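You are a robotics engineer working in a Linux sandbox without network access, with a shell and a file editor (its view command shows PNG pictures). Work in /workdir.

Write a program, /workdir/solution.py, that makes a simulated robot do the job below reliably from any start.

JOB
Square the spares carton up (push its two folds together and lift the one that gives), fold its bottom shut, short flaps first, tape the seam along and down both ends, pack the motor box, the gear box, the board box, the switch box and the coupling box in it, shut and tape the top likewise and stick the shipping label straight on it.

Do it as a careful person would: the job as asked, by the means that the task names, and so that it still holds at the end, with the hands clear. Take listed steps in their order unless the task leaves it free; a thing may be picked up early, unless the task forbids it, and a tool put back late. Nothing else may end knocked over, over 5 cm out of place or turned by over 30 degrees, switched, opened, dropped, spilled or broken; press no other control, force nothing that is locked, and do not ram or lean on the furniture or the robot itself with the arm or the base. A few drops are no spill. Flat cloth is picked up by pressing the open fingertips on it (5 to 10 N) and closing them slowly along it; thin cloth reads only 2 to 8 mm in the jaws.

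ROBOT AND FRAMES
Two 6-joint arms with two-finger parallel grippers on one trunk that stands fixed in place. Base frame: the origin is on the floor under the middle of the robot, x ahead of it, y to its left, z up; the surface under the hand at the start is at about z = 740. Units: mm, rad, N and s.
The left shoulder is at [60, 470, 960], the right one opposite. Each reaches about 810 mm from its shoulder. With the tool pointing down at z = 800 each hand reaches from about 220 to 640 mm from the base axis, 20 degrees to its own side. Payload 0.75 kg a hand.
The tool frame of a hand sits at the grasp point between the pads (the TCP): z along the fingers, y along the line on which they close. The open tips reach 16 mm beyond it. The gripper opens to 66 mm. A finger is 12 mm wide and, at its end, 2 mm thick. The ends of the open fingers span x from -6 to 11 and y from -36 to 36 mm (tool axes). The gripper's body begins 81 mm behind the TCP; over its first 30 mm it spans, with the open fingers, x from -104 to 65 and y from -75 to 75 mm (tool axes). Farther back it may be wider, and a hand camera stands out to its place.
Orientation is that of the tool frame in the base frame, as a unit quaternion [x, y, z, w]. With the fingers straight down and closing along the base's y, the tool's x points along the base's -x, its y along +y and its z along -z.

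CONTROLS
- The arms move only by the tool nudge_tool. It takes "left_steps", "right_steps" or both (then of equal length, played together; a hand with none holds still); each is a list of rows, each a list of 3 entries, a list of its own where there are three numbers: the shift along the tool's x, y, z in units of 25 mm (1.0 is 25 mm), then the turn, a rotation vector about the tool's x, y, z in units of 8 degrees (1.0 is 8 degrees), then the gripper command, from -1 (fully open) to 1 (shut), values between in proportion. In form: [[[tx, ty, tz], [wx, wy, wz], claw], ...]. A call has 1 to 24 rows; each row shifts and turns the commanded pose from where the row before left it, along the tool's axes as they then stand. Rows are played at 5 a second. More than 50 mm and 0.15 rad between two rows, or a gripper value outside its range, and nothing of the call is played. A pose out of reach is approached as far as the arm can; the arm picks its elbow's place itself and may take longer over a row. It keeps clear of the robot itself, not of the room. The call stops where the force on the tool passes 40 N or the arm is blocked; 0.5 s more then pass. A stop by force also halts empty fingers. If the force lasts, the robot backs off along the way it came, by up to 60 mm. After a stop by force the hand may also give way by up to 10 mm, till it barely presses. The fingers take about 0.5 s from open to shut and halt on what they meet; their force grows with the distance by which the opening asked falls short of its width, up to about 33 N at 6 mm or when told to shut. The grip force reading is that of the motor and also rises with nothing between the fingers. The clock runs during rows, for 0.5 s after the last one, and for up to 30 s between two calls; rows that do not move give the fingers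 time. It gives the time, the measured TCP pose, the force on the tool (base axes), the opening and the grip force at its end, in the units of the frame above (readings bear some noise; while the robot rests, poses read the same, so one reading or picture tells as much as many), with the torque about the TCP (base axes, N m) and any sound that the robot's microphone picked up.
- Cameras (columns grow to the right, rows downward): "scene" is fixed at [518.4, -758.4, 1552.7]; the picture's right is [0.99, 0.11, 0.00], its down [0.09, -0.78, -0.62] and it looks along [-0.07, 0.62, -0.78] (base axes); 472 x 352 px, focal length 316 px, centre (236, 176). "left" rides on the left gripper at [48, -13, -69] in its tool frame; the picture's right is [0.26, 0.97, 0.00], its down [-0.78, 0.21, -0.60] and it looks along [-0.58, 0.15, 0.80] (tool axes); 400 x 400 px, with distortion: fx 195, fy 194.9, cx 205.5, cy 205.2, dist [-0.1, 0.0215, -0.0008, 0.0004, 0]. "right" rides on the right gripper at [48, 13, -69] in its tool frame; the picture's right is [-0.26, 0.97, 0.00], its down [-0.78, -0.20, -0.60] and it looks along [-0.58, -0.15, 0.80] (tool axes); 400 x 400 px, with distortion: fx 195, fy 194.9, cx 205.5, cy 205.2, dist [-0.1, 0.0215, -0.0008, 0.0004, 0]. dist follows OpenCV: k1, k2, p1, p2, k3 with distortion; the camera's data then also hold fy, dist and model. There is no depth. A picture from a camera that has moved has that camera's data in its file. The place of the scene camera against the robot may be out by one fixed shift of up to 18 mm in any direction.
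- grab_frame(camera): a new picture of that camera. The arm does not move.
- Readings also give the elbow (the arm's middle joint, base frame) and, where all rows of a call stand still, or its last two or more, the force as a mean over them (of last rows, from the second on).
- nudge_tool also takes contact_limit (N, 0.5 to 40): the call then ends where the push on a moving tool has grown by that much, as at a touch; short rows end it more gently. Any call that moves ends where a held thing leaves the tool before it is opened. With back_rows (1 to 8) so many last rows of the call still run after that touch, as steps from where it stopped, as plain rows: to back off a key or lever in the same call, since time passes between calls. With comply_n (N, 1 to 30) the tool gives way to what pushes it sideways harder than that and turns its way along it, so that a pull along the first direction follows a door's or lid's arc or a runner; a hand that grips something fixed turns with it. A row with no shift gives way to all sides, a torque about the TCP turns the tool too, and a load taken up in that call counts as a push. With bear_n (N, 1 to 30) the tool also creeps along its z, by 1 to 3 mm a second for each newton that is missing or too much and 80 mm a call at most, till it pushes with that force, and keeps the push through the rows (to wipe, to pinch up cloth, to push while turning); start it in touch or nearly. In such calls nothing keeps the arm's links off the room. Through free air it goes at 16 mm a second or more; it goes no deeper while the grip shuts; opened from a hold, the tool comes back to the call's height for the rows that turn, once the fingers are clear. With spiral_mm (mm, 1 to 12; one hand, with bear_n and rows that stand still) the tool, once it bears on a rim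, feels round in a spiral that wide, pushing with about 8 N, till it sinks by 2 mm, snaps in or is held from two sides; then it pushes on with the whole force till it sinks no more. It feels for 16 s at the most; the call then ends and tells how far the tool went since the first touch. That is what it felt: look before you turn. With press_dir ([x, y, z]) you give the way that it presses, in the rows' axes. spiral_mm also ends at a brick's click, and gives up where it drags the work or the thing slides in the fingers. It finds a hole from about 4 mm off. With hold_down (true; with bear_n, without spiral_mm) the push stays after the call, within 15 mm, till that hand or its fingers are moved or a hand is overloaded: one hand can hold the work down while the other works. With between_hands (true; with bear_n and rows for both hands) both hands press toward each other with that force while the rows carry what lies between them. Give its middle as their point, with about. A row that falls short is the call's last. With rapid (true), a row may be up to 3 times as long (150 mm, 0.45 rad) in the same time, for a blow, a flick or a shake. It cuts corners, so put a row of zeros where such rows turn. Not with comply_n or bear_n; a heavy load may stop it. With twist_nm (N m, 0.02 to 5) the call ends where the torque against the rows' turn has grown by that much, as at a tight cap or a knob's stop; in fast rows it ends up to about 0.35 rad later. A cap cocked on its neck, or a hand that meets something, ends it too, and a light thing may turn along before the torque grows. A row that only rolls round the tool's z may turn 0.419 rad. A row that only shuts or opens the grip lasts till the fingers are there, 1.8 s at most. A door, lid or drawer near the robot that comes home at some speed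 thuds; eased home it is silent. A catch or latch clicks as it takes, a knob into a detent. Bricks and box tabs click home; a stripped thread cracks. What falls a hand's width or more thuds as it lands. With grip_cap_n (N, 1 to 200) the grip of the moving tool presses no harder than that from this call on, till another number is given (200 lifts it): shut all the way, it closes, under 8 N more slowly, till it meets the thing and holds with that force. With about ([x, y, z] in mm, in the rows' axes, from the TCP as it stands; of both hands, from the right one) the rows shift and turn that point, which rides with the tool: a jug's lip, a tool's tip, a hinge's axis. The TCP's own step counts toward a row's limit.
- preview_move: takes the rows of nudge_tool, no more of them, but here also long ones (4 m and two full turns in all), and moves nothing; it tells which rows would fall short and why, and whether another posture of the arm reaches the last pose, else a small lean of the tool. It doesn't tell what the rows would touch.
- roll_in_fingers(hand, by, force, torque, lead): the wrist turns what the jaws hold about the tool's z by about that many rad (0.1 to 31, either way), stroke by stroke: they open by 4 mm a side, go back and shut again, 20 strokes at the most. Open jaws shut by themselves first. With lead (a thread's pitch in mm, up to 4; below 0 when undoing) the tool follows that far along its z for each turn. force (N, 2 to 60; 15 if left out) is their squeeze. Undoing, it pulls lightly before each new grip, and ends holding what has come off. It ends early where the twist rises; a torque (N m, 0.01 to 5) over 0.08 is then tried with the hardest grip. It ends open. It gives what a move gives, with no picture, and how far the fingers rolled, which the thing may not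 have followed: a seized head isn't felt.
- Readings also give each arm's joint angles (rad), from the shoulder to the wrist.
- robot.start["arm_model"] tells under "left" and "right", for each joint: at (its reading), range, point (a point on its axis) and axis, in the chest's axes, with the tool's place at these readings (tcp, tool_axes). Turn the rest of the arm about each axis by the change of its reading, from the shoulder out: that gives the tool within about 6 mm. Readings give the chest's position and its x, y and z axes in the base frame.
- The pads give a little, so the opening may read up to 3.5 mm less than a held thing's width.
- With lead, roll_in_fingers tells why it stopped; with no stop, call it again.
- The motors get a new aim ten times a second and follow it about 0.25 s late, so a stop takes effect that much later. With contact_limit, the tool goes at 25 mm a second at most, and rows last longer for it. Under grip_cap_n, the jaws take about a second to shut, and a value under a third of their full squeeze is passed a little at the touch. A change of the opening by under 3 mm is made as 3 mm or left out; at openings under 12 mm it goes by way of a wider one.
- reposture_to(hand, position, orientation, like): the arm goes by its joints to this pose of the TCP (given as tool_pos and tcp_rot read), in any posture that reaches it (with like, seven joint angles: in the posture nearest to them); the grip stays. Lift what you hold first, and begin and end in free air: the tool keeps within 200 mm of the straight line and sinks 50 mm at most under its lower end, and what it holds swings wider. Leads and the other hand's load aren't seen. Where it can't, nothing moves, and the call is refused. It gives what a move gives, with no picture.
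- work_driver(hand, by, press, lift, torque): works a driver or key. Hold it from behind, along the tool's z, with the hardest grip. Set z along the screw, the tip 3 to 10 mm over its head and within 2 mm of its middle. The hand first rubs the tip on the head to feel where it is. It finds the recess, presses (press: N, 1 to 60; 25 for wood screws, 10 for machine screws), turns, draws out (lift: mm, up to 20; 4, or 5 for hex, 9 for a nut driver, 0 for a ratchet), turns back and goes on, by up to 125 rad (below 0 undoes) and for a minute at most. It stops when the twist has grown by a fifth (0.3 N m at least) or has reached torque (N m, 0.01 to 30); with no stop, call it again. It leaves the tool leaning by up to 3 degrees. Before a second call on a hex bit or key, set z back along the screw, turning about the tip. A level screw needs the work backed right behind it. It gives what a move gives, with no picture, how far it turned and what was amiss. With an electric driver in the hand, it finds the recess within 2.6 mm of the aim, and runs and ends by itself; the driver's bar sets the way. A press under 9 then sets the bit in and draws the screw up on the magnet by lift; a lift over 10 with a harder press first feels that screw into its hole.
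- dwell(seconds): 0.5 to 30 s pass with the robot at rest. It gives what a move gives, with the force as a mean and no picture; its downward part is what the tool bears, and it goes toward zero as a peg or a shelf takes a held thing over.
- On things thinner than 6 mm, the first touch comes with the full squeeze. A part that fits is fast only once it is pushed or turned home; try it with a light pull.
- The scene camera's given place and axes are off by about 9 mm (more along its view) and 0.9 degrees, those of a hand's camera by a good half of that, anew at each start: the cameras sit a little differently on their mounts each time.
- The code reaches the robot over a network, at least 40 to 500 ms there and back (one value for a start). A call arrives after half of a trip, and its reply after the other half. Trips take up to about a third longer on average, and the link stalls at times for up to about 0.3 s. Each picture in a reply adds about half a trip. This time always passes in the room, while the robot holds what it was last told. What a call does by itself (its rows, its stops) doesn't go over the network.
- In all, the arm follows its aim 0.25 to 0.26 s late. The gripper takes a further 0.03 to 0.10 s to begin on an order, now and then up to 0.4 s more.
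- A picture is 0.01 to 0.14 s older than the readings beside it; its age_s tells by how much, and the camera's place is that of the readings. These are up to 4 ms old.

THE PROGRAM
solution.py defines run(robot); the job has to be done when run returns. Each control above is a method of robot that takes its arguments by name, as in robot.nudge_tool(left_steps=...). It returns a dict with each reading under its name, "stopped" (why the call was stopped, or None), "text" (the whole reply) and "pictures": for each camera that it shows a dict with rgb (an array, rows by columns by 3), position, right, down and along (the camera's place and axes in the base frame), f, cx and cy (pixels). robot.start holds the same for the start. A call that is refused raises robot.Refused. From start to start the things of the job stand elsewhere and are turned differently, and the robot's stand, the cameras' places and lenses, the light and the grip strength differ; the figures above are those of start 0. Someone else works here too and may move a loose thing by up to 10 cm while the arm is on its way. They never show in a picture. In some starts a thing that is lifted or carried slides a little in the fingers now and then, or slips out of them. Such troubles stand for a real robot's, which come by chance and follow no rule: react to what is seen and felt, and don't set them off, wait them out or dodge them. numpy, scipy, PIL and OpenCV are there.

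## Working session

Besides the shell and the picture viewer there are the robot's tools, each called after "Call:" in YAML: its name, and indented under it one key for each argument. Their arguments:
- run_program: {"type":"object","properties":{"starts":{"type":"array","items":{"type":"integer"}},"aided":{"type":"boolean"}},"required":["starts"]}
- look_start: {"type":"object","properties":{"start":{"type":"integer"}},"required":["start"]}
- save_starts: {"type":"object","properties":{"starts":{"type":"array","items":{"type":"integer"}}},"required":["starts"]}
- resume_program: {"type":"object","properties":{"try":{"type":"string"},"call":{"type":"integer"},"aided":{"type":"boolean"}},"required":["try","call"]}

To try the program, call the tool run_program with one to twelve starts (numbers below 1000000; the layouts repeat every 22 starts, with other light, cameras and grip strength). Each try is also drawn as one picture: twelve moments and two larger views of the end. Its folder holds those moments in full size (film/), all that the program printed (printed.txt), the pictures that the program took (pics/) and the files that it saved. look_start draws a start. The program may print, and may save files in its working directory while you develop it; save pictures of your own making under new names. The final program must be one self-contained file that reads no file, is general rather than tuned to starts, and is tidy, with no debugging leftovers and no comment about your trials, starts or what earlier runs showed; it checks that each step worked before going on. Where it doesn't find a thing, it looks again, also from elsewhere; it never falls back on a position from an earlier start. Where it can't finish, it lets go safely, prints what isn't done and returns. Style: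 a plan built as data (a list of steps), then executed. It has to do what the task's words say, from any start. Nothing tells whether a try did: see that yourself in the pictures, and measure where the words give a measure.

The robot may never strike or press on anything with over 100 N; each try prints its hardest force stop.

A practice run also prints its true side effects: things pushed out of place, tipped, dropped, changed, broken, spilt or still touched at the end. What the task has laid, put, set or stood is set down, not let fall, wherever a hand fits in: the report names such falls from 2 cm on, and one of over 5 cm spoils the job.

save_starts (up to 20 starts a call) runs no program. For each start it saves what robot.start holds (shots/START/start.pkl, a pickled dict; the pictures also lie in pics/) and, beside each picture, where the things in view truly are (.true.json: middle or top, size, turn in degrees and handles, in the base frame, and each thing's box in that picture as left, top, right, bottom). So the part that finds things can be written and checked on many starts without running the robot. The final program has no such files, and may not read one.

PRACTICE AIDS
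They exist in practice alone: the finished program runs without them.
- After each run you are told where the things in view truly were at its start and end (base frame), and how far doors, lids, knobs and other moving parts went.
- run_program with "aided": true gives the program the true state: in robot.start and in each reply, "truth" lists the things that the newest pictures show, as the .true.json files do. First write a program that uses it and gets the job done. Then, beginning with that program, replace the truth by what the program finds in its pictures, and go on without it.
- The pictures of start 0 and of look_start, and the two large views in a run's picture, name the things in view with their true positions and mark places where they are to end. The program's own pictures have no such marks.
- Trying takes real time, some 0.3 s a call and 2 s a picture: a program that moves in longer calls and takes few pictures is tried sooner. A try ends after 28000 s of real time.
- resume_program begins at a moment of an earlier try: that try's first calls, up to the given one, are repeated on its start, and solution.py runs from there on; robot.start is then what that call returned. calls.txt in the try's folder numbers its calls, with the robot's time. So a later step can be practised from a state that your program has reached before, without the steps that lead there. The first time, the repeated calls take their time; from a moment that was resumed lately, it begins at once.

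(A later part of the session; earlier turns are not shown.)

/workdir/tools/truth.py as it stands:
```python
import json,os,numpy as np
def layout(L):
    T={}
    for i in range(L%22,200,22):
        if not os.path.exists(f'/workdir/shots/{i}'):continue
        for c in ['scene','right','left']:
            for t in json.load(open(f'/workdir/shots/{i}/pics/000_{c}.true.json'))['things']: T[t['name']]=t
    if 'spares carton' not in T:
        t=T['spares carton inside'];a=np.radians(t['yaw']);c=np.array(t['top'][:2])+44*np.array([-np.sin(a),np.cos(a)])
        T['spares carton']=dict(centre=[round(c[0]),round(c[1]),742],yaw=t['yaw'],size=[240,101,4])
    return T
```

```bash
cd /workdir; cat src/z_plan.py src/y_site.py; cat dev/hook.py
```

```text
# ---------------------------------------------------------------- the plan

def back_off(bench):
    """Let go of everything and take both hands out of the way."""
    for hand, arm in bench.arms.items():
        try:
            if len(arm.held) and bench.gap(hand) > 5:
                continue
            arm.hold(NOTHING)
            if bench.room(hand, arm.aim, OPEN) < 25:
                here = bench.pose(hand)
                bench.move(hand, [drawn_back(here, 0, max(arm.gap, 30))] * 2
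                           + [shifted(drawn_back(here, 70, max(arm.gap, 30)), UP * 30)], 15)
            bench.rest(hand)
        except Failed as trouble:
            print(f'the {hand} hand could not back off: {trouble}')


@dataclass
class Step:
    purpose: str
    action: callable
    arguments: tuple = ()
    tries: int = 3


PLAN = [
    Step('calibrate the arms and cameras', calibrate),
    Step('find the things on the table', survey),
    Step('clear the boxes off the work place', park_boxes, tries=12),
    Step('choose a site for the open tube', choose_site, (False,), tries=1),
    Step('square the carton and stand it up', erect_carton, tries=6),
    Step('spread the long flaps', flare_long_flaps),
    *[Step('fold the bottom shut', fold, tries=1)
      for fold in (fold_right_flap, fold_left_flap, fold_back_flap, fold_front_flap)],
    Step('take the tape gun', take_gun),
    *[Step('tape the bottom', part, tries=1) for part in (tape_far_end, tape_seam, tape_near_end)],
    Step('put the tape gun back', return_gun),
    Step('check the tape', mend_tape),
    Step('choose a site for packing', choose_site, (True,), tries=1),
    Step('turn the carton over', turn_carton_over),
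    Step('spread the long flaps', flare_long_flaps),
    *[Step(f'pack the {name}', pack_box, (name,), tries=6) for name in BOXES],
    *[Step('fold the top shut', fold, tries=1)
      for fold in (fold_right_flap, fold_left_flap, fold_back_flap, fold_front_flap)],
    Step('take the tape gun', take_gun),
    *[Step('tape the top', part, tries=1) for part in (tape_far_end, tape_seam, tape_near_end)],
    Step('put the tape gun back', return_gun),
    Step('check the tape', mend_tape),
    Step('lay the label on', lay_label),
    Step('press the label down', press_label, tries=2),
]


def perform(bench, step):
    for _ in range(step.tries):
        try:
            step.action(bench, *step.arguments)
            return True
        except Failed as trouble:
            print(f'trouble in "{step.purpose}": {trouble}')
            back_off(bench)
    return False


def run(robot):
    bench = Bench(robot)
    for index, step in enumerate(PLAN):
        if not perform(bench, step):
            print('not done:', '; '.join(dict.fromkeys(left.purpose for left in PLAN[index:])))
            return
    print('done')


# ------------------------------------------------ steps: choosing the site

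def site_jobs(bench, carton):
    """The work at a site, the likeliest to fail first: hand, waypoints and what they may touch."""
    site = (*carton.centre[:2], carton.yaw)
    yield 'right', gun_way(carton, GUN_CARRIED, TAPING), ('table', 'gun')
    yield 'left', left_closing_way(carton), ('table',)
    yield 'right', right_closing_way(carton.opened(90 if carton.shut_below else 54)), ('table',)
    yield 'right', front_flap_way(carton), ('table',)
    for hand, way in flaring_ways(carton.opened(90 if carton.shut_below else 52), site).items():
        yield hand, way, ()
    if not carton.shut_below:
        yield 'right', bracing_way(carton), ()
        yield 'right', [drawn_back(front_flap_grip(carton), 60, OPEN), front_flap_grip(carton)], ()
    for hand, way in turning_ways(bench.carton if carton.shut_below else carton, site).items():
        yield hand, way[3:] if carton.shut_below else way[:4], ('table',)


def site_ease(bench, carton, floor):
    """The margin by which the carton can be worked on where it stands; floor cuts it short."""
    obstacles, skewed = bench.loose(['carton']) + [PLATFORM], 90 if carton.shut_below else 52
    ease = min(cell_value(bench.depth, corners(carton.blocks()[:4]).reshape(-1, 3)).min() + 38,
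               room_between(carton.blocks(), obstacles) - 15,
               room_between(carton.opened(skewed).blocks(), obstacles))
    for hand, way, ignored in site_jobs(bench, carton):
        if ease <= floor:
            break
        if 'gun' in ignored:
            hold_gun(bench.arms[hand], GUN_CARRIED)
        ease = min(ease, bench.ease(hand, way, (), ('arm', 'carton', *ignored),
                                    UPRIGHT if 'gun' in ignored else EITHER_WRIST))
        bench.arms[hand].hold(NOTHING)
    return ease


def label_ease(bench, carton, pinches, ease, floor):
    """What is left of a site's margin when the label has to be put on there too."""
    trial = copy.copy(bench)
    trial.things = dict(bench.things)
    trial.put_carton(replace(carton, upper=(90,) * 4))
    for margin, worth in ((15, np.inf), (9, 14), (4, 8)):
        if min(ease, worth) > floor and plan_label(trial, pinches, margin):
            return min(ease, worth)
    return ease - 40


def choose_site(bench, shut_below):
    """Find the place for the standing carton with the most room and reach for all the work."""
    best, site, pinches = -150.0, vec(450, -190, 120), label_pinches(bench)
    for scale in np.linspace(1, 0.1, 400):
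        other = site + bench.random.normal(size=3) * scale * (40, 40, 10)
        carton = flared(Carton.standing(*other, shut_below=shut_below))
        ease = site_ease(bench, carton, best)
        if shut_below and ease > max(best, 0):
            ease = max(label_ease(bench, carton, pinches, ease, best), ease / 100)
        if ease > best:
            best, site = ease, other
    if best < -5:
        raise Failed('no room to stand the carton')
    bench.site = site
# ---- development hook: logs to log.txt
import sys as _sys,pickle as _pickle,traceback as _tb,time as _time,json as _json,builtins as _bi
_LOG=[];_N=[0];_B=[None];SNAP=set();START=-1;_TRUTH={};_RD={};_CMD={'left':[],'right':[]};_MOVES=[]
np.set_printoptions(precision=1,suppress=True,linewidth=200)
def log(*a): _LOG.append(' '.join(str(x) for x in a))
def print(*a): log('PRINT',*a);_bi.print(*[str(x)[:150] for x in a])
def _where():
    f=_sys._getframe(2);out=[]
    while f:
        n=f.f_code.co_name
        if n in('perform','run'): break
        if n not in('call','play','together','move','shift','_call','_look','<listcomp>','_see','inner','_tog'): out.append(f'{n}:{f.f_lineno}')
        f=f.f_back
    return out
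def _short(n): return n.replace('spares carton','').replace(' bottom flap','B').replace(' top flap','T').replace(' wall','W').strip()
def _truth(reply,what='spares'):
    T=reply.get('truth') or []
    _TRUTH.update({t['name']:t for t in T});out=[]
    for t in sorted(T,key=lambda t:t['name']):
        if what in t['name'] and 'inside' not in t['name']:
            if 'now' in t:
                if abs(t['now'])>1.5: out.append(f"{_short(t['name'])} {t['now']:.0f}")
            else: out.append(f"{_short(t['name'])} {[round(c) for c in t.get('centre',t.get('top',[]))]} y{t.get('yaw')} t{t.get('tilt')}")
    return '; '.join(out)
class _Proxy:
    def __init__(s,r): s.r=r;s.start=r.start;s.Refused=r.Refused
    def __getattr__(s,n):
        def inner(**k):
            x=getattr(s.r,n)(**k);_N[0]+=1;s.last=x
            _RD[_N[0]]={**{a:b for a,b in x.items() if a not in('pictures','arm_model')},'pictures':{c:{**p,'rgb':cv2.imencode('.png',p['rgb'])[1]} for c,p in (x.get('pictures') or {}).items()}}
            for l in x['text'].split('\n'):
                if 'heard' in l: log('   >>',l[:150],'t',x['time'])
            return x
        return inner
def _i(v): return '('+','.join(f'{x:.0f}'.replace('-0','0') for x in v)+')'
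def _est(s,h):
    a=s.arms[h];p,ax=a.pose;J=np.column_stack([joint_torques(h,a.aim,[(p+ax@a.contact,e,6)]) for e in np.eye(3)]);W=1/vec(.3,.8,1.5,.2,.2,.1)
    return a.force+np.linalg.lstsq(J*W[:,None],STIFFNESS*(a.aim-a.bias-s.posture(h))*W,rcond=None)[0]
_order0=Arm.order
def _order(s,q,o): c=_order0(s,q,o);_CMD[s.hand].append(c.copy());return c
Arm.order=_order
_call0=Rig.call
def _call(s,control,hands,**k):
    w=_where();rec={h:dict(n=_N[0]+1,hand=h,control=control,where=w[:3],cmds=_CMD[h][:],before=joints(s.reading,h),offset=s.calibration.offset[h],**copy.deepcopy({a:b for a,b in s.arms[h].__dict__.items() if a not in('held','hand')})) for h in hands}
    for h in hands: _CMD[h].clear()
    try: _call0(s,control,hands,**k)
    except Failed as e:
        log(f'#{_N[0]} STOP {w[:3]} {str(e)[:80]}',*[vec(*s.reading[h+'_contact_force']) for h in hands]);raise
    for h in hands: _MOVES.append(dict(rec[h],after=joints(s.reading,h),felt=s.reading[h+'_contact_force']))
    if not w[0].startswith(('travel','reposture')):
        log(f"#{_N[0]} t{s.reading['time']:.0f} {' '.join(w[:2] if w[0][:4] in('grip','sett','pinc') else w[:1])}",*[f"| {h[0]} lag{_i(s.lag(h))} r{np.degrees(norm(spin_of(s.pose(h)[1].T@s.arms[h].pose[1]))):.0f} g{s.gap(h):.1f} F{_i(s.arms[h].force)} est{_i(_est(s,h))} rd{norm(s.reading[h+'_contact_force']):.0f}" for h in hands])
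        if any(x.split(':')[0] in SNAP for x in w): snap(s)
Rig.call=_call
SPLIT={};CAM={}
_tog0=Rig.together
def _tog(s,paths,*a,**k):
    n=next((SPLIT[x.split(':')[0]] for x in _where() if x.split(':')[0] in SPLIT),0);L=len(next(iter(paths.values())))
    if not n: return _tog0(s,paths,*a,**k)
    for i in range(0,L,n):
        _tog0(s,{h:list(w)[i:i+n] for h,w in paths.items()},*a,**k);snap(s)
        for h in paths:
            if h in CAM: s.robot.grab_frame(camera=CAM[h])
Rig.together=_tog
def snap(s,what='spares',camera='scene'):
    x=s.robot.grab_frame(camera=camera);log(f'    snap {_N[0]}:',_truth(x,what))
_look0=Rig.look
def _look(s,camera,*a):
    v=_look0(s,camera,*a);_truth(s.robot.last);return v
Rig.look=_look
_see0=Bench.see_carton
def _see(s,make,guess,spread,*a,**k):
    try: v=_see0(s,make,guess,spread,*a,**k)
    except Failed: log(f'  #{_N[0]} see FAILED guess',vec(*guess),'| truth',_truth(s.robot.last));raise
    c=s.carton;m,o=c.wall('front')[:2];log(f'  #{_N[0]} see',vec(*guess),'->',v,'front',m+o*2,'| truth',_truth(s.robot.last));return v
Bench.see_carton=_see
_perform0=perform
def perform(bench,step):
    _B[0]=bench;t=_time.process_time();log(f"== {step.purpose} {step.arguments} call {_N[0]} t{bench.reading['time']:.0f}")
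    ok=_perform0(bench,step);log(f'   cpu {_time.process_time()-t:.0f} site',bench.site)
    mark(bench);return ok
def mark(bench):
    log('MARK',_N[0]);state={k:v for k,v in bench.__dict__.items() if k not in('robot','reading','arms','calibration','carton')}
    state.update(arms={h:a.__dict__ for h,a in bench.arms.items()},calibration=bench.calibration.__dict__,carton=bench.carton and bench.carton.__dict__,truth=dict(_TRUTH))
    _pickle.dump(state,open(f'state{_N[0]:04d}.pkl','wb'))
_run0=run
def experiment(start): pass
def run(robot):
    global START
    p=vec(*robot.start['pictures']['scene']['position']) if 'scene' in (robot.start.get('pictures') or {}) else vec(0,0,0)
    START=next((int(s) for s,q in STARTS.items() if norm(p-q)<.01),-1);log('START',START);experiment(START)
    try:
        if RESUME:
            import base64,zlib
            _N[0],state=RESUME[0],_pickle.loads(zlib.decompress(base64.b64decode(RESUME[1])));init0=Bench.__init__
            def init(b,r):
                Rig0=Calibration.__init__;Calibration.__init__=lambda *a:None;init0(b,r);Calibration.__init__=Rig0;state.pop('truth',None)
                b.calibration.__dict__.update(state.pop('calibration'))
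                for h,a in state.pop('arms').items(): b.arms[h].__dict__.update(a)
                c=state.pop('carton');b.carton=c and Carton(**c);b.__dict__.update(state);log('resumed; lags',[b.lag(h) for h in HANDS])
            Bench.__init__=init
        _run0(_Proxy(robot))
    except Exception: log(_tb.format_exc());_bi.print(_tb.format_exc()[-600:])
    finally:
        open('log.txt','w').write('\n'.join(_LOG)+'\n');_pickle.dump(_RD,open('readings.pkl','wb'));_pickle.dump(_MOVES,open('moves.pkl','wb'))
```

```bash
cd /workdir; ls runs | tail -5; D=$(ls -d runs/106*); cat $D/log.txt | cut -c1-220; grep -n "fold_back_flap\|fold_front" runs/105_start19/log.txt | head -20 | cut -c1-200
```

```text
105_start20
105_start21
105_start4
105_start8
106_start19
START 19
resumed; lags [array([-9.9, -1.1, -2.4]), array([ 2.3, -2.5, -0.1])]
== front () call 270 t458
#272 t462 fold_front_flap:2231 | r lag(1,-1,0) r0 g0.0 F(0,0,0) est(1,2,-2) rd3
    snap 273:  [354, -248, 877] y-54.0 t90; backB 90; backT 3; backW 92; frontB -6; leftB 90; leftW 88; rightB 90; rightW 88
      L [ 74.2 -21.   14.8] R [-31.2 132.5  73.4] [-0.8 -0.4  3.2]
#275 t464 fold_front_flap:2232 | r lag(2,-2,-2) r0 g0.0 F(0,0,0) est(0,2,-2) rd7
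    snap 276:  [354, -248, 877] y-54.0 t90; backB 90; frontB -6; frontT -3; leftB 90; leftW 88; rightB 90; rightW 88
      L [ 74.2 -21.   16.1] R [-29.7 111.7  81.6] [ 0.9  6.5 -2.4]
#278 t465 fold_front_flap:2232 | r lag(3,-2,-1) r0 g0.0 F(2,1,-1) est(1,2,-2) rd8
    snap 279:  [354, -247, 877] y-54.0 t90; backB 90; backT 4; backW 92; frontB -3; leftB 90; leftW 88; rightB 90; rightW 88
      L [ 74.  -22.4  16.1] R [-29.1  95.1  85. ] [ 0.6  7.9 -2.8]
#281 t466 fold_front_flap:2232 | r lag(2,-3,-2) r0 g0.0 F(2,1,-2) est(2,3,-3) rd10
    snap 282:  [362, -242, 876] y-54.0 t90; backB 90; backT 9; frontB 3; frontT -4; leftB 90; leftW 88; rightB 90; rightW 88
      L [ 74.3 -31.4  14.6] R [-28.8  77.4  82. ] [ 0.7 10.1 -0.3]
#284 t468 fold_front_flap:2232 | r lag(2,-5,-3) r1 g0.0 F(2,1,-2) est(2,4,-3) rd10
    snap 285:  [370, -239, 877] y-53.0 t91; backB 90; backT 13; frontB 10; frontT -3; leftB 90; leftW 88; rightB 90; rightW 88
      L [ 74.  -39.3  14.4] R [-30.2  61.6  72.5] [ 0.2 10.   0.8]
#287 t469 fold_front_flap:2232 | r lag(1,-6,-4) r1 g0.0 F(1,1,-3) est(2,4,-2) rd12
    snap 288:  [384, -237, 877] y-50.0 t91; backB 90; backT 17; frontB 10; frontT -3; leftB 90; leftW 88; rightB 90; rightW 88
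      L [ 73.1 -47.7  13.9] R [-30.8  49.3  58.8] [ 1.1 11.9  1.4]
#290 t471 fold_front_flap:2232 | r lag(1,-7,-5) r1 g0.0 F(1,1,-4) est(2,4,-2) rd12
    snap 291:  [398, -236, 877] y-45.0 t91; backB 90; frontB 9; frontT -2; leftB 90; leftT 2; leftW 88; rightB 90; rightW 88
      L [ 72.8 -52.9  13.8] R [-31.5  40.3  42.3] [-0.2 12.1  2.1]
#293 t472 fold_front_flap:2232 | r lag(0,-8,-8) r1 g0.0 F(1,0,-4) est(3,5,-3) rd10
    snap 294:  [407, -236, 877] y-42.0 t91; backB 90; backW 92; frontB 5; frontT -2; leftT 3; leftW 88; rightB 90; rightW 88
      L [ 72.9 -57.   13.5] R [-32.1  37.7  23.2] [-2.8  5.5  7.7]
#296 t474 fold_front_flap:2232 | r lag(-1,-7,-10) r1 g0.0 F(0,0,-5) est(1,2,-1) rd4
    snap 297:  [410, -236, 876] y-41.0 t91; backB 90; frontB 2; frontT -2; leftT 2; leftW 88; rightB 90; rightW 88
      L [ 72.9 -57.   13.5] R [-29.9  37.4   4.4] [-0.5  2.8  3.1]
#299 t475 fold_front_flap:2234 | l lag(-1,4,-7) r2 g60.0 F(0,0,-10) est(4,-7,-10) rd18
    snap 300:  [409, -235, 877] y-41.0 t91; backB 90; leftW 88; rightB 90; rightW 88
      L [80.7 -6.7 17. ] R [-27.2  37.9   3.6] [-0.8  4.9  1.7]
#301 t477 fold_front_flap:2234 | l lag(0,4,-9) r2 g60.2 F(0,0,-15) est(2,-5,-14) rd22
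    snap 302:  [409, -235, 876] y-41.0 t91; backB 90; leftW 88; rightB 90; rightW 88
      L [80.  -3.1  9.5] R [-27.2  37.9   3.6] [-0.8  4.2  1.3]
#303 t478 fold_front_flap:2235 | r lag(-2,-3,-5) r1 g0.0 F(0,0,0) est(1,2,1) rd7
    snap 304:  [410, -235, 876] y-41.0 t91; backB 90; frontB 2; leftW 88; rightB 90; rightW 88
      L [79.4 -3.4 10.1] R [-26.2  35.8  29.4] [ 0.4  1.6 -7.3]
#306 t480 fold_front_flap:2236 | r lag(0,0,-1) r0 g0.0 F(0,0,0) est(0,0,-1) rd5
    snap 307:  [412, -235, 877] y-41.0 t91; backB 90; backW 92; frontB 2; leftT 2; leftW 88; rightB 90; rightW 88
      L [79.6 -2.3  8.8] R [-25.7  32.3 102.8] [-0.6 -0.8 -4.6]
  #309 see [ 428.5 -195.   125.7   90. ] -> [ 474.7 -169.3  139.4   90. ] front [ 418.1 -235.3  877.5] | truth  [412, -235, 877] y-41.0 t91; backB 90; backT 17; backW 92; frontB 2; leftB 95; leftT 2; leftW 88; rightB 90
   cpu 1 site [ 432.  -203.1  127.1]
MARK 309
PRINT done
187:#260 t442 fold_back_flap:2199 | r lag(6,-1,8) r2 g37.2 F(0,0,-6) est(-1,1,-11) rd19
189:#262 t448 fold_back_flap:2200 | l lag(7,3,-2) r0 g28.4 F(-6,-4,-10) est(-10,-1,-9) rd18
191:#264 t453 fold_back_flap:2200 | l lag(-12,-4,-1) r1 g12.1 F(0,0,-6) est(4,-4,-7) rd19
193:#266 t456 fold_back_flap:2200 | l lag(-10,-2,-3) r1 g0.0 F(0,0,-13) est(4,-4,-14) rd24
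195:#268 t458 fold_back_flap:2206 | r lag(2,-2,0) r0 g59.7 F(0,0,0) est(-1,1,-1) rd5
202:#273 t462 fold_front_flap:2213 | r lag(1,-1,0) r0 g0.0 F(0,0,0) est(1,2,-1) rd3
203:#274 t468 fold_front_flap:2214 | r lag(-2,-7,-10) r2 g0.0 F(0,0,-5) est(3,4,0) rd7
204:#275 t470 fold_front_flap:2216 | l lag(-7,3,-12) r3 g57.0 F(0,0,-15) est(5,-7,-13) rd24
205:#276 t471 fold_front_flap:2217 | r lag(-3,-4,-7) r1 g0.0 F(0,0,0) est(3,3,2) rd8
206:#277 t472 fold_front_flap:2218 | r lag(-1,-2,-3) r0 g0.0 F(0,0,0) est(0,1,-1) rd4
```

```bash
cd /workdir; sed -n 1,302p src/a_geometry.py | sed -n '195,302p'; sed -n 1,231p src/j_erect.py
```

```text
    q = np.asarray(q, float)
    waist = turn(2, q[..., 0])
    elbow = SHOULDER[hand] + (waist @ turn(1, q[..., 1] + CRANK))[..., 2] * UPPER_ARM
    forearm = waist @ turn(1, q[..., 1] + q[..., 2] - np.pi / 2)
    wrist = elbow + forearm[..., 0] * FOREARM
    rolled = forearm @ turn(0, q[..., 3])
    axes = rolled @ turn(1, q[..., 4]) @ turn(0, q[..., 5]) @ TOOL_IN_WRIST
    hinges = (waist[..., 2], waist[..., 1], waist[..., 1], forearm[..., 0], rolled[..., 1],
              axes[..., 2])
    return wrist + axes[..., 2] * HAND_LENGTH, axes, elbow, wrist, hinges


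def forward(hand, q):
    return links(hand, q)[:2]


def inverse(hand, pose, flipped):
    """Joint angles for a tool pose, and how far the wrist is from the shoulder."""
    wrist = pose[0] - pose[1][:, 2] * HAND_LENGTH - SHOULDER[hand]
    span = norm(wrist)
    length = np.clip(span, 20, UPPER_ARM + FOREARM - 1e-6)
    slope = np.arctan2(np.hypot(wrist[0], wrist[1]), wrist[2])
    inner = np.arccos((UPPER_ARM ** 2 + length ** 2 - FOREARM ** 2) / (2 * UPPER_ARM * length))
    outer = np.arccos((FOREARM ** 2 + length ** 2 - UPPER_ARM ** 2) / (2 * FOREARM * length))
    waist, shoulder = np.arctan2(wrist[1], wrist[0]), slope - inner - CRANK
    elbow = slope + outer - shoulder
    rest = (turn(2, waist) @ turn(1, shoulder + elbow - np.pi / 2)).T @ pose[1] @ TOOL_IN_WRIST.T
    side = -1 if flipped else 1
    bend = side * np.arccos(np.clip(rest[0, 0], -1, 1))
    roll = np.arctan2(side * rest[1, 0], -side * rest[2, 0])
    twist = np.arctan2(side * rest[0, 1], side * rest[0, 2])
    return vec(waist, shoulder, elbow, roll, bend, twist), span


def follow(hand, poses, flipped, offset):
    """Postures along straight moves through the poses, and about how many mm they have to spare."""
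    fine = [poses[0]] + [p for a, b in zip(poses, poses[1:]) for p in between(a, b, 30, 0.15)]
    path, spans = zip(*(inverse(hand, pose, flipped) for pose in fine))
    path = np.array(path)
    jump = np.abs(np.diff(path, axis=0)).max(initial=0)
    read = path - offset
    spare = min((read - LOWEST).min() - 0.03, (HIGHEST - read).min() - 0.03,
                np.abs(read[:, 4]).min() - 0.12, 0.8 - jump)
    return path, min(spare * 200, REACH - max(spans))


def joint_torques(hand, q, forces):
    """Joint torques (N m) of forces given as (point, force, number of joints that bear it)."""
    _, _, elbow, wrist, hinges = links(hand, q)
    pivots = [SHOULDER[hand]] * 2 + [elbow] + [wrist] * 3
    torque = np.zeros(6)
    for point, force, count in forces:
        for j in range(count):
            torque[j] += cross(point - pivots[j], force) @ hinges[j] / 1000
    return torque


def hand_balls(hand, gap):
    """The gripper as balls in its tool frame; the first FINGER_BALLS are the fingers."""
    balls = []
    for z, side in itertools.product((13, 4, -6, -18, -32, -46, -62), (-1, 1)):
        share = min(1, (TIP - z) / 64)
        radius = 1 + 10 * share
        spread = (6 + 22 * share if z > -55 else 19) - radius
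        balls += [(x + 1, side * (gap / 2 + 6 * share + radius), z, radius + 1)
                  for x in (-spread, 0, spread)]
    balls += [(x, y, -91, 15) for x in (-7, 7) for y in np.linspace(-63, 63, 7)]
    balls += [(-8, 0, -122, 28), (-8, 0, -150, 28), (0, 0, -180, 26), (0, 0, -200, 28),
              (-45, 0, -115, 20), (-62, 0, -110, 21), (-82, 0, -107, 27),
              (30, CAMERA[hand][1], -84, 9), (49, CAMERA[hand][1], -75, 14)]
    return np.array(balls, float)


FINGER_BALLS = 42
FOREARM_BALLS = np.array([(0.12, 36), (0.25, 38), (0.38, 30), (0.5, 26), (0.62, 26), (0.75, 30),
                          (0.88, 36), (1, 40)])
UPPER_ARM_BALLS = np.array([(0.15, 36), (0.3, 36), (0.45, 36), (0.6, 36), (0.75, 36), (0.9, 40)])


def arm_balls(hand, q, on_tool):
    """The whole arm as balls in the base frame, beginning with the balls on_tool."""
    position, axes, elbow, wrist, _ = (np.asarray(part) for part in links(hand, q))
    centres = [position[..., None, :] + on_tool[:, :3] @ np.swapaxes(axes, -1, -2)]
    for start, end, balls in ((wrist, elbow, FOREARM_BALLS),
                              (elbow, SHOULDER[hand], UPPER_ARM_BALLS)):
        centres.append(start[..., None, :] + balls[:, :1] * (end - start)[..., None, :])
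    centres = np.concatenate(centres, axis=-2)
    radii = np.concatenate([on_tool[:, 3], FOREARM_BALLS[:, 1], UPPER_ARM_BALLS[:, 1]])
    radii = np.broadcast_to(radii[:, None], centres.shape[:-1] + (1,))
    return np.concatenate([centres, radii], axis=-1)


def touching(point, normal, axes, gap, across=0.0):
    """Waypoint that sets the fingers' end (across: along the jaws' line) on a face."""
    corner = np.interp(axes[:, 0] @ normal, (-0.2, 0.2), FINGER_SHAPE[1::-1])
    return point - axes @ vec(corner, across, TIP), axes, gap


def pushing(waypoint, force):
    return tuple(waypoint[:3]) + (force,)


def force_of(waypoint):
    return waypoint[3] if len(waypoint) > 3 else np.zeros(3)


def drawn_back(waypoint, distance, gap):
    return waypoint[0] - waypoint[1][:, 2] * distance, waypoint[1], gap


# ------------------------------------------------ steps: squaring the carton

def lying_place(carton):
    return vec(*carton.wall('front')[0][:2], carton.yaw)


def see_lying(bench, free_hands=HANDS, doubt=(8, 8, 3, 8), opening=None):
    """Find the lying carton anew; gives by how much it is off where it was thought to be."""
    before = lying_place(bench.carton)
    bench.see_carton(lambda v: Carton.lying(*v[:3], max(v[3], FLAT_OPENING)),
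                     (*before, opening or bench.carton.opening), doubt, free_hands)
    return norm((lying_place(bench.carton) - before) * (1, 1, 4))


def squaring_ways(carton, gauge=26.0, roll=20.0):
    """Each hand's waypoints to close in on the two folds, squeeze them and raise the right one.

    A flat carton gives only if it is pushed right at its creases. The fingertips meet them by
    sliding on the table: the left hand is rolled onto a corner of its tip, and the right one
    stands on its rear finger, so that the opening gauge sets the height of the front one.
    """
    left, yaw, first = carton.axes[:, 0], carton.yaw, carton.opening
    origin = vec(*lying_place(carton)[:2], TABLE)
    lean, gap, below = (20, gauge, 0) if first < 9 else (-4, SHUT, 8)

    def stop(clear, above, force, dip=50):
        axes = axes_zy(heading(yaw + 180, dip), left) @ yawed(roll)
        point = origin + left * (LENGTH / 2 + BOARD + clear) + UP * above
        return point - axes @ vec(3, 0, TIP), axes, SHUT, -left * force - UP * min(force, 3)

    def lift(opening, clear, above, force):
        axes = axes_zy(heading(yaw, 90 - lean * (1 - opening / 200)), left)
        radius = WIDTH - 5 * ramp(opening, 14, 35) * (not below)
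        point = origin - left * (LENGTH / 2 + radius * cos(opening) + clear)
        point = point + UP * (BOARD + radius * sin(opening) - below + above)
        return point - axes @ vec(0, gap / 2 + 2, TIP), axes, gap, left * force

    openings = [first, max(first, 8)] + [max(first, a) for a in (12, 25, 35, 50, 60, 70, 80, 91)]
    forces = np.interp(openings, (14, 25, 35, 50, 70), (18, 14, 8, 3.5, 1.3))
    forces[:2] = np.minimum(forces[:2], 6)
    sunk = -4 * (not below)
    return {'left': [stop(14, 70, 0), stop(14, 12, 0), stop(11, -1, 0), stop(2, -1, 0.5)]
            + [stop(0, -1, force / 2, 50 - a / 20) for a, force in zip(openings, forces)]
            + [stop(26, 2, 0, 45), stop(60, 100, 0, 45)],
            'right': [lift(first, 14, 70, 0), lift(first, 14, 12, 0), lift(first, 12, sunk, 0),
                      lift(first, 2, sunk, 0)]
            + [lift(a, 0, sunk * (a == first), force) for a, force in zip(openings, forces)]}


def tipping(lying, standing, clearance):
    """The tube on its way from lying to standing."""
    stages = []
    for centre, axes in [(lying.centre, lying.axes)] + blend((lying.centre, lying.axes),
                                                             (standing.centre, standing.axes), 6):
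        tube = Carton(centre, axes)
        tube.centre = centre + UP * (TABLE + clearance - corners(tube.blocks())[..., 2].min())
        stages.append(tube)
    return stages[:-1] + [replace(standing, centre=standing.centre + UP * 12), standing]


def back_flap_grip(carton, gap=SHUT):
    return carton.pinch('back', carton.upper[3], 78, 52, gap, 73)


def standing_way(bench, lying):
    """The left hand's waypoints to pinch the squared tube's top flap and stand it on the site."""
    obstacles = bench.loose(['carton']) + [PLATFORM]
    standing = Carton.standing(*bench.site)
    for clearance in (25, 55, 90):
        stages = tipping(lying, standing, clearance)
        room = min(room_between(tube.opened(opening).blocks(), obstacles)
                   for tube in stages[1:-1] for opening in (90, 60))
        if room > 15:
            break
    grip = back_flap_grip(lying, OPEN)
    return [drawn_back(grip, 70, OPEN), grip] + [back_flap_grip(tube) for tube in stages], room


def erecting_ease(bench, carton, floor):
    """The margin by which the lying carton can be squared and stood up; floor cuts it short."""
    blocks = carton.blocks()
    on_table = cell_value(bench.depth, corners(blocks[:4]).reshape(-1, 3)).min() + 10
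    ease = min(on_table, room_between(blocks, bench.loose(['carton']) + [PLATFORM]))
    for hand, way in squaring_ways(carton).items():
        if ease > floor:
            ease = min(ease, bench.ease(hand, way, (), ('arm', 'carton', 'table')))
    if ease > floor:
        way, room = standing_way(bench, Carton.lying(*lying_place(carton), 90))
        ease = min(ease, room, bench.ease('left', way, (), ('arm', 'carton')))
    return ease


def push_track(start, side, offset, slant, length):
    """The flat carton's places, and the fingertip's points, in a push on one of its four edges."""
    half = vec(LENGTH / 2 + WIDTH / 2 + BOARD, LONG_CREASE + FLAP, 0)
    contact = yawed(90 * side) @ vec(1, offset, 0) * half
    force = heading(90 * side + 180 + slant)
    rate = np.degrees(cross(contact, force)[2] / 150 ** 2)
    yaw = start[2]
    middle, track = vec(*start[:2], TABLE + 3) - heading(yaw) * WIDTH / 2, []
    for _ in range(length // 10 + 1):
        place = vec(*(middle + heading(yaw) * WIDTH / 2)[:2], yaw)
        track.append((place, middle + yawed(yaw) @ contact, heading(yaw + 90 * side)))
        middle, yaw = middle + yawed(yaw + rate * 5) @ force * 10, yaw + rate * 10
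    return track


def pushing_way(track, roll):
    way = [(point + outward * 5 + UP * TIP, axes_zy(-UP, outward * roll), SHUT, -outward)
           for _, point, outward in track]
    before, after = shifted(way[0][:3], track[0][2] * 12), shifted(way[-1][:3], track[-1][2] * 10)
    return [shifted(before, UP * 70), before] + way + [after, shifted(after, UP * 70)]


def squaring_place(bench):
    """The nearest place where both hands can work on the flat carton."""
    places = np.array(list(itertools.product(range(340, 521, 20), range(-300, -99, 20),
                                             range(80, 126, 9))), float)
    distances = np.linalg.norm((places - lying_place(bench.carton)) * (1, 1, 3), axis=1)
    for margin, place in itertools.product((12, 6, 3), places[np.argsort(distances)]):
        if erecting_ease(bench, Carton.lying(*place, FLAT_OPENING), margin) > margin:
            return place
    raise Failed('no place to square the carton')


def plan_push(bench, goal):
    """The hand, its waypoints and the carton's new place for the push that ends nearest to goal."""
    start, obstacles = lying_place(bench.carton), bench.loose(['carton'])
    least = min(room_between(bench.carton.blocks(), obstacles), 12) - 4
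    tracks = [push_track(start, *push, 180) for push in itertools.product(
        range(4), np.linspace(-0.8, 0.8, 9), (0, -14, 14, -28, 28))]
    tracks = [track[:end] for track in tracks for end in range(2, len(track) + 1)]
    for track in sorted(tracks, key=lambda track: norm((track[-1][0] - goal) * (1, 1, 3)))[:400]:
        for hand, roll in itertools.product(HANDS[::-1], (1, -1)):
            way = pushing_way(track, roll)
            if (bench.ease(hand, way, ['table'], ('arm', 'carton'), UPRIGHT) > 4
                    and all(room_between(Carton.lying(*place, FLAT_OPENING).blocks(), obstacles)
                            > least for place, _, _ in track[::-3])):
                return hand, way, track[-1][0]
    raise Failed('no way to push the flat carton')


def slide_carton(bench):
    """Push the flat carton to where both hands can work on it."""
    for _ in range(7):
        if erecting_ease(bench, bench.carton, 2) > 2:
            return
        hand, way, place = plan_push(bench, squaring_place(bench))
        bench.make_way(hand, way)
        bench.enter(hand, way, UPRIGHT)
        if see_lying(bench, ()) < 8:
            bench.move(hand, way[1:], 16)
            bench.put_carton(Carton.lying(*place, FLAT_OPENING))
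            see_lying(bench, doubt=(14, 14, 6, 2))
    raise Failed('the flat carton does not slide to where it can be squared')


def square_carton(bench):
    """Push the two folds together and lift the right one till the walls stand square."""
    slide_carton(bench)
    gauge, bench.gauges = bench.gauges[0], np.roll(bench.gauges, -1)
    for hand, way in squaring_ways(bench.carton, gauge).items():
        bench.make_way(hand, way)
        bench.enter(hand, way)
    if see_lying(bench, ()) > 25:
        raise Failed('the carton has been moved')
    ways = squaring_ways(bench.carton, gauge)
    left = bench.carton.axes[:, 0]

    def go(stages, stride):
        bench.together({hand: way[stages] for hand, way in ways.items()}, stride)

    go(np.s_[1:2], 15)
    go(np.s_[2:7], 4)
    if bench.lag('right') @ left > 28:
        raise Failed('the finger slid off the fold')
    go(np.s_[7:9], 7)
    if bench.lag('right') @ left < -9:
        go(np.s_[5:0:-1], 10)
        raise Failed('the fold did not give')
    go(np.s_[9:14], 8)
    bench.put_carton(Carton.lying(*lying_place(bench.carton), 90))
    bench.move('left', ways['left'][14:15], 10)
    bench.move('left', ways['left'][15:], 25)
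    see_lying(bench, (), (10, 10, 6, 8))
    if abs(bench.carton.opening - 90) > 15:
        raise Failed('the carton is not square')


def pinch_flap(bench, hand, grip):
    bench.move(hand, [grip], 15)
    bench.grip(hand, SHUT)
    if not 1 < bench.gap(hand) < 6.5:
        raise Failed('the fingers did not get the flap')


def stand_carton(bench):
    """Take the squared tube by a flap and stand it on the site, its bottom flaps up."""
    way, left = standing_way(bench, bench.carton)[0], bench.carton.axes[:, 0]
    bench.enter('left', way)
    pinch_flap(bench, 'left', way[1])
    bench.shift('right', UP * 20 - left * 35)
    bench.shift('right', UP * 40 - left * 50)
    bench.rest('right')
    bench.move('left', way[2:-1], 20, 0.08)
    bench.move('left', [pushing(way[-1], -UP * 2)], 6)
    if bench.gap('left') < 1:
        raise Slipped('the carton is gone from the fingers')
    bench.put_carton(Carton.standing(*bench.site).opened(58))
    let_go(bench, 'left', OPEN, 90)


def erect_carton(bench):
    """A tube that an earlier try has let go has sagged again, or has landed on its end."""
    before = bench.carton
    try:
        if before.axes[2, 2] < 0.5:
            see_lying(bench, doubt=(8, 8, 3, 14), opening=min(before.opening, 30))
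    except Failed:
        bench.put_carton(Carton.standing(*bench.site).opened(50))
        try:
            see_standing(bench, doubt=(25, 25, 10))
        except Failed:
            bench.put_carton(before)
            raise
    if bench.carton.axes[2, 2] > 0.5:
        return
    square_carton(bench)
    stand_carton(bench)
```

```bash
cd /workdir; grep -h "fold_front_flap:2214\|fold_front_flap:2216" runs/105_*/log.txt | cut -c1-120 | head -50; cat /tmp/s1.py; cat tools/e.py
```

```text
#341 t747 fold_front_flap:2214 | r lag(3,1,-1) r0 g0.0 F(0,0,-5) est(-1,-1,-3) rd9
#342 t750 fold_front_flap:2216 | l lag(3,2,-6) r1 g59.9 F(0,0,-15) est(1,-3,-13) rd24
#278 t528 fold_front_flap:2214 | r lag(2,-2,0) r0 g0.0 F(0,0,-5) est(-1,1,-6) rd10
#279 t530 fold_front_flap:2216 | l lag(7,0,-3) r2 g59.5 F(0,0,-15) est(1,-4,-11) rd23
#568 t1042 fold_front_flap:2214 | r lag(5,-3,1) r1 g0.0 F(0,0,-5) est(0,2,-7) rd15
#569 t1045 fold_front_flap:2216 | l lag(1,0,0) r1 g59.8 F(0,0,-15) est(3,-6,-15) rd27
#283 t587 fold_front_flap:2214 | r lag(2,1,0) r0 g0.0 F(0,0,-5) est(0,-1,-4) rd9
#284 t589 fold_front_flap:2216 | l lag(2,2,-2) r2 g60.2 F(0,0,-15) est(3,-6,-14) rd25
#610 t1230 fold_front_flap:2214 | r lag(5,0,1) r1 g0.0 F(0,0,-5) est(-1,0,-2) rd9
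#611 t1233 fold_front_flap:2216 | l lag(0,0,1) r0 g59.5 F(0,0,-15) est(3,-5,-16) rd28
#259 t478 fold_front_flap:2214 | r lag(0,1,-2) r0 g0.0 F(0,0,-5) est(-3,-2,-4) rd11
#260 t480 fold_front_flap:2216 | l lag(3,2,-1) r1 g59.6 F(0,0,-15) est(2,-4,-14) rd25
#274 t468 fold_front_flap:2214 | r lag(-2,-7,-10) r2 g0.0 F(0,0,-5) est(3,4,0) rd7
#275 t470 fold_front_flap:2216 | l lag(-7,3,-12) r3 g57.0 F(0,0,-15) est(5,-7,-13) rd24
#338 t550 fold_front_flap:2214 | r lag(2,-1,-1) r0 g0.0 F(0,0,-5) est(-2,-1,-5) rd7
#339 t552 fold_front_flap:2216 | l lag(-1,3,-2) r1 g60.0 F(0,0,-15) est(4,-6,-15) rd24
#640 t1029 fold_front_flap:2214 | r lag(3,-1,0) r1 g0.0 F(0,0,-5) est(-2,-1,-5) rd11
#641 t1032 fold_front_flap:2216 | l lag(-1,1,1) r1 g60.0 F(0,0,-15) est(6,-9,-17) rd28
#327 t600 fold_front_flap:2214 | r lag(3,0,-1) r0 g0.0 F(0,0,-5) est(-2,-1,-4) rd11
#328 t603 fold_front_flap:2216 | l lag(4,3,-1) r1 g59.7 F(0,0,-15) est(1,-3,-14) rd25
import sys;sys.path.insert(0,'/workdir/dev')
import mock,lib
from mock import *
lib.search_box=lambda b,n:None
from truth import layout
def limits(b,carton):
    out={}
    for i,(hand, way, ignored) in enumerate(site_jobs(b, carton)):
        if 'gun' in ignored: hold_gun(b.arms[hand], GUN_CARRIED)
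        fl=UPRIGHT if 'gun' in ignored else EITHER_WRIST
        out[i]=round(b.ease(hand, way, (), ('arm', 'carton', *ignored),fl))
        b.arms[hand].hold(NOTHING)
    obstacles, skewed = b.loose(['carton']) + [PLATFORM], 90 if carton.shut_below else 52
    out['edge']=round(cell_value(b.depth, corners(carton.blocks()[:4]).reshape(-1, 3)).min() + 38);out['room']=round(room_between(carton.blocks(), obstacles) - 15)
    return {k:v for k,v in out.items() if v<14}
for L in map(int,sys.argv[1:]):
    r=f'104_start{L}' if L>=12 or L==4 else f'103_start{L}'
    f=sorted(glob.glob(rundir(r)+'/state*.pkl'))[1]
    R=Robot(0);b=R.b=restore(Bench(R),pickle.load(open(f,'rb')))
    try:
        park_boxes(b);choose_site(b,False);c=flared(Carton.standing(*b.site));a=(b.site.round(),limits(b,c));b.put_carton(c.folded(left=90,right=90,front=90,back=90))
        choose_site(b,True);c=flared(Carton.standing(*b.site,shut_below=True));print(L,*a,'|',b.site.round(),limits(b,c),label_ease(b,c,label_pinches(b),30,0),flush=True)
    except Exception as e: print(L,'FAILED',repr(e),flush=True)
def sub(f,a,b,c=1):
    f=f if '/' in f else [x for x in __import__('glob').glob('/workdir/src/*.py') if x.split('/')[-1].startswith(f)][0]
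    s=open(f).read();assert a in s,(f,a);open(f,'w').write(s.replace(a,b) if c==0 else s.replace(a,b,c))
def between(f,a,b,new):
    f=f if '/' in f else [x for x in __import__('glob').glob('/workdir/src/*.py') if x.split('/')[-1].startswith(f)][0]
    s=open(f).read();i=s.index(a);j=s.index(b,i) if b else len(s);open(f,'w').write(s[:i]+new+s[j:])
```

```bash
cd /workdir; cat src/o_label.py src/m_flip.py src/n_packing.py
```

```text
# --------------------------------------------------------- steps: the label

PINCHED = 15.0
HANGING_LABEL = np.array([[0, 0, TIP, 95.0]])
LABEL_SPOTS = [(along, aside, turned) for along in (0, 20, -20, 40, -40) for aside in (43, -43)
               for turned in (180, 0)]
FIRST_DABS = [(48, 0), (32, 0), (16, 0), (2, 0)]
ALL_DABS = [(along * sense, aside) for aside, sense in ((0, -1), (26, 1), (-26, -1))
            for along in np.linspace(-49, 49, 8)]


@dataclass
class Pinch:
    """How the label's end is held: which hand, which way up, how far from the side and above."""
    hand: str
    roll: int
    lean: float
    pitch: float

    def way(self, place, height, stations):
        """Waypoints by a label's end; a station is ahead, above, the label's pitch and the gap."""
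        side, way = heading(place[2] + 90), []
        for ahead, above, pitch, gap in stations:
            onward = heading(place[2], pitch)
            axes = axes_zy(onward * cos(self.lean) + side * sin(self.lean),
                           cross(onward, side) * self.roll)
            point = vec(*place[:2], height + above)
            point += heading(place[2]) * (ahead + PINCHED - LABEL_SIZE[0] / 2)
            way.append((point - axes[:, 2] * TIP, axes, gap))
        return way

    def peeling(self, label):
        steep = max(self.pitch, 38)
        grip, *lift = self.way(label, TABLE + FEEDER_SIZE[2], [
            (0, 2, self.pitch, 34), (0, 12, self.pitch, SHUT), (10, 45, steep, SHUT),
            (15, 85, steep, SHUT), (15, 125, 30, SHUT)])
        return [shifted(drawn_back(grip, 45, 34), UP * 30), drawn_back(grip, 25, 34), grip] + lift

    def laying(self, carton, place):
        return self.way(place, carton.at(0, 0, 0)[2], [
            (0, 100, 22, SHUT), (0, 50, 22, SHUT), (0, 30, 28, SHUT), (-2, 12, 36, SHUT),
            (-2, 13, 36, 16), (-35, 15, 36, 16), (-55, 45, 36, 16)])


def label_place(carton, spot):
    return vec(*carton.at(*spot[:2], 0)[:2], carton.yaw + spot[2])


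def dabbing_ways(carton, hand, place, dabs):
    """Ways for a fingertip to press on points of the label, one after the other."""
    centre = vec(*place[:2], carton.at(0, 0, 0)[2])
    for more, dip in itertools.product((0, 35, -35), (55, 36)):
        toward = bearing(centre - SHOULDER[hand]) + more
        axes, way = axes_zy(heading(toward, dip), heading(toward + 90)), []
        for dab in dabs:
            point = touching(centre + yawed(place[2]) @ vec(*dab, 0), UP, axes, SHUT)
            way += [shifted(point, UP * 9)] + [pushing(point, -UP * 9)] * 2 + [shifted(point, UP * 9)]
        yield [shifted(way[0], UP * 40)] + way + [shifted(way[-1], UP * 40)]


def label_pinches(bench):
    """The pinches that can peel the label off, with the carton out of the way; plain ones first."""
    pinches = [Pinch(hand, roll, lean, pitch) for pitch, lean, hand, roll in itertools.product(
        (25, 40, 55), (0, 20, -20, 40, -40, 55, -55), HANDS, (-1, 1))]
    return [pinch for pinch in pinches
            if bench.ease(pinch.hand, pinch.peeling(bench.label), ['feeder'], ('arm', 'carton')) > 5]


def plan_label(bench, pinches, margin):
    """A pinch, a place on the shut carton and the other hand's way, with that margin; or None."""
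    carton = bench.carton
    pinches = {(pinch.hand, pinch.roll, pinch.lean): pinch for pinch in pinches[::-1]
               if bench.ease(pinch.hand, pinch.peeling(bench.label), ['feeder']) > margin}
    for spot, pinch in itertools.product(LABEL_SPOTS, sorted(
            pinches.values(), key=lambda pinch: 2 * pinch.pitch + abs(pinch.lean))):
        place, other = label_place(carton, spot), OTHER[pinch.hand]
        way = pinch.laying(carton, place)
        if bench.ease(pinch.hand, way, ['carton']) > margin:
            holder = bench.path_through(pinch.hand, way[3:], EITHER_WRIST)[0][0]
            balls = bench.arms[pinch.hand].balls(holder, 16)
            for dabs in dabbing_ways(carton, other, place, FIRST_DABS):
                bounds = dabs[:3:2] + dabs[-3::2]
                if bench.ease(other, bounds, ['carton'], flips=UPRIGHT) > margin:
                    path = bench.path_through(other, bounds, UPRIGHT)[0]
                    if room_to_balls(bench.arms[other].balls(path, SHUT), balls).min() > 18:
                        return pinch, place, dabs
    return None


def see_fed_label(bench):
    views, feeder = [], bench.things['feeder']
    for height in (240, 330):
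        views += [bench.peek(feeder[1][0], height), bench.look('scene')]
        label = find_label(views, cells_near(feeder, 120))
        if label is not None:
            bench.put_label(label)
            return
    raise Failed('there is no label on the feeder')


def see_laid_label(bench):
    views, floor = [], bench.carton.at(0, 0, 0)[2]
    for height in (220, 300):
        views += [bench.peek(bench.carton.at(0, 0, 0), height), bench.look('scene')]
        match = locate(lambda v: [corners(box_block(LABEL_SIZE + (0.4,), *v, floor))], bench.label,
                       (15, 15, 8), [Sight.of(view, 'white') for view in views])
        if match.good(0.6, 30):
            bench.label = match.values
            return
    raise Failed('the label does not show on the carton')


def peel_label(bench, pinch):
    hand, way = pinch.hand, pinch.peeling(bench.label)
    bench.rest(OTHER[hand])
    bench.enter(hand, way)
    bench.settle(hand)
    bench.move(hand, way[1:3], 8)
    bench.settle(hand)
    bench.grip(hand, SHUT)
    bench.move(hand, way[3:], 7, 0.06)
    bench.arms[hand].hold(HANGING_LABEL)


def lay_label(bench):
    """One hand lays the label on a long flap; the other holds it down while the first lets go."""
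    see_standing(bench)
    see_fed_label(bench)
    pinches = label_pinches(bench)
    plan = plan_label(bench, pinches, 14) or plan_label(bench, pinches, 3)
    if not plan:
        raise Failed('no hand can take the label to the carton')
    pinch, place, dabs = plan
    hand, other, way = pinch.hand, OTHER[pinch.hand], pinch.laying(bench.carton, place)
    peel_label(bench, pinch)
    bench.enter(hand, way)
    bench.settle(hand)
    bench.arms[hand].hold(NOTHING)
    bench.move(hand, way[1:4], 7, 0.06)
    bench.enter(other, dabs, UPRIGHT)
    bench.move(other, dabs[1:-2], 7)
    bench.move(hand, way[4:5] * 2 + way[5:], 5)
    bench.move(other, dabs[-2:], 10)
    bench.label = place
    for hand in HANDS:
        bench.rest(hand)
    see_standing(bench)
    see_laid_label(bench)


def press_label(bench):
    choices = [(hand, way) for hand in HANDS[::-1]
               for way in dabbing_ways(bench.carton, hand, bench.label, ALL_DABS)]
    hand, way = max(choices, key=lambda choice: min(
        25, bench.ease(*choice, ['carton'], flips=UPRIGHT)))
    bench.make_way(hand, way)
    bench.enter(hand, way, UPRIGHT)
    bench.move(hand, way[1:], 9)
    see_laid_label(bench)
    for hand in HANDS:
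        bench.rest(hand)
    see_standing(bench)
    askew = abs((bench.label[2] - bench.carton.yaw + 90) % 180 - 90)
    if askew > 5:
        raise Failed(f'the label is {askew:.0f} degrees askew')


# -------------------------------------------- steps: turning the carton over

TURNING_AXIS, TURNING_HEIGHT, SQUEEZE = -78.0, 180.0, 11.0


def turning_ways(carton, site, slant=24):
    """Each hand's waypoints to squeeze the carton by its short walls and roll it onto the site.

    The left hand's two fingertips turn it; the right hand's shut ones are the pivot.
    """
    start = carton.at(0, 0, TURNING_AXIS)
    end = vec(*site[:2], TABLE - TURNING_AXIS)

    def grips(share, rise, clear, force):
        middle = start + (end - start) * share
        middle[2] += rise * (TABLE + TURNING_HEIGHT - middle[2])
        yaw = carton.yaw + (site[2] - carton.yaw) * share
        left, front, _ = yawed(yaw).T
        jaws = spin(left * -np.radians(15 + 180 * share)) @ front
        dip = 8 * cos(180 * share)
        turner = axes_zy(-left * cos(dip) - cross(left, jaws) * sin(dip), jaws)
        pivot = axes_zx(heading(yaw - slant, 8), -UP)
        reach = left * (LENGTH / 2 + BOARD + clear)
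        return (pushing(touching(middle + reach, left, turner, 60), -left * force),
                pushing(touching(middle - reach, -left, pivot, SHUT), left * force))

    stages = [grips(0, 0, 30, 0), grips(0, 0, 5, 0), grips(0, 0, 0, SQUEEZE)]
    stages += [grips(share, 1, 0, SQUEEZE) for share in np.linspace(0, 1, 13)]
    stages += [grips(1, -0.04, 0, SQUEEZE), grips(1, 0, 5, 0), grips(1, 0, 30, 0)]
    return dict(zip(HANDS, map(list, zip(*stages))))


def turn_carton_over(bench):
    for hand in HANDS:
        bench.rest(hand)
    see_standing(bench)
    slant = max((24, 32, 40), key=lambda slant: min(8, bench.ease(
        'right', turning_ways(bench.carton, bench.site, slant)['right'], (), ('arm', 'carton', 'table'))))
    for hand, way in turning_ways(bench.carton, bench.site, slant).items():
        bench.enter(hand, way)
        bench.settle(hand)
    if see_standing(bench, ()) > 20:
        raise Failed('the carton has been moved')
    ways = turning_ways(bench.carton, bench.site, slant)

    def go(stages, stride):
        bench.together({hand: way[stages] for hand, way in ways.items()}, stride, 0.08)

    go(np.s_[:2], 10)
    go(np.s_[2:3], 5)
    if max(norm(bench.lag(hand)) for hand in HANDS) > 16:
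        raise Failed('the hands do not meet the carton as they should')
    go(np.s_[3:4], 7)
    go(np.s_[4:-3], 12)
    go(np.s_[-3:-2], 7)
    go(np.s_[-2:], 6)
    bench.put_carton(Carton.standing(*bench.site, shut_below=True))
    for hand in HANDS:
        bench.rest(hand)
    see_standing(bench)


# ----------------------------------------------------------- steps: packing

STACK_PLACES, PACKING_HEIGHT = (48.0, -48.0), 215.0


def lower_stack(bench, name):
    """The stack to put a box on, so that both stay as low as can be when all are in."""
    waiting = [name] + [other for other in BOXES if other in bench.things and other != name]
    heights = vec(*(size_of(bench.things[other][0])[2] for other in waiting))
    return min(itertools.product((0, 1), repeat=len(waiting)), key=lambda stacks: round(max(
        bench.stacks[stack] + heights[np.equal(stacks, stack)].sum() for stack in (0, 1))))[0]


def stack_places(carton, size, stack, height):
    """A box on a stack of that height, turned in each of four ways."""
    return [box_block(size, *carton.at(STACK_PLACES[stack], 0, 0)[:2], carton.yaw + more,
                      TABLE + 2 * BOARD + height) for more in (0, 180, 90, 270)]


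def enter_carton(bench, hand, name, carry):
    """Line the hand up with the opening, which is barely wider, and go in between the flaps."""
    before = bench.carton
    see_standing(bench, (), views=[bench.look(hand, 2)])
    turned = bench.carton.axes @ before.axes.T
    carry.place = np.vstack([bench.carton.centre + turned @ (carry.place[0] - before.centre),
                             carry.place[1:] @ turned.T])
    above, down = onto(carry.place, carry.grip, SHUT, carry.rise)
    rim = bench.carton.at(0, 0, FLAP)[2] - down[0][2]
    bench.move(hand, [above, shifted(down, UP * (rim - 48))], 18)
    bench.settle(hand)
    bench.move(hand, [shifted(down, UP * (rim - 94))], 7)
    if bench.lag(hand)[2] > 8:
        bench.move(hand, [above], 18)
        raise Failed('the hand caught on a flap')


def pack_box(bench, name):
    stack, size = lower_stack(bench, name), size_of(bench.things[name][0])
    places = stack_places(bench.carton, size, stack, bench.stacks[stack])
    carry = plan_carry(bench, 'right', name, places, GRIP_STYLES,
                       PACKING_HEIGHT - bench.stacks[stack], 3, ('table', 'carton'))
    if not carry:
        drag_box(bench, name, ['right'])
        raise Failed(f'the {name} had to be dragged into reach first')
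    carry_box(bench, 'right', name, carry, (bring_box, enter_carton, set_box_down))
    bench.stacks[stack] += size[2]
    del bench.things[name]
```

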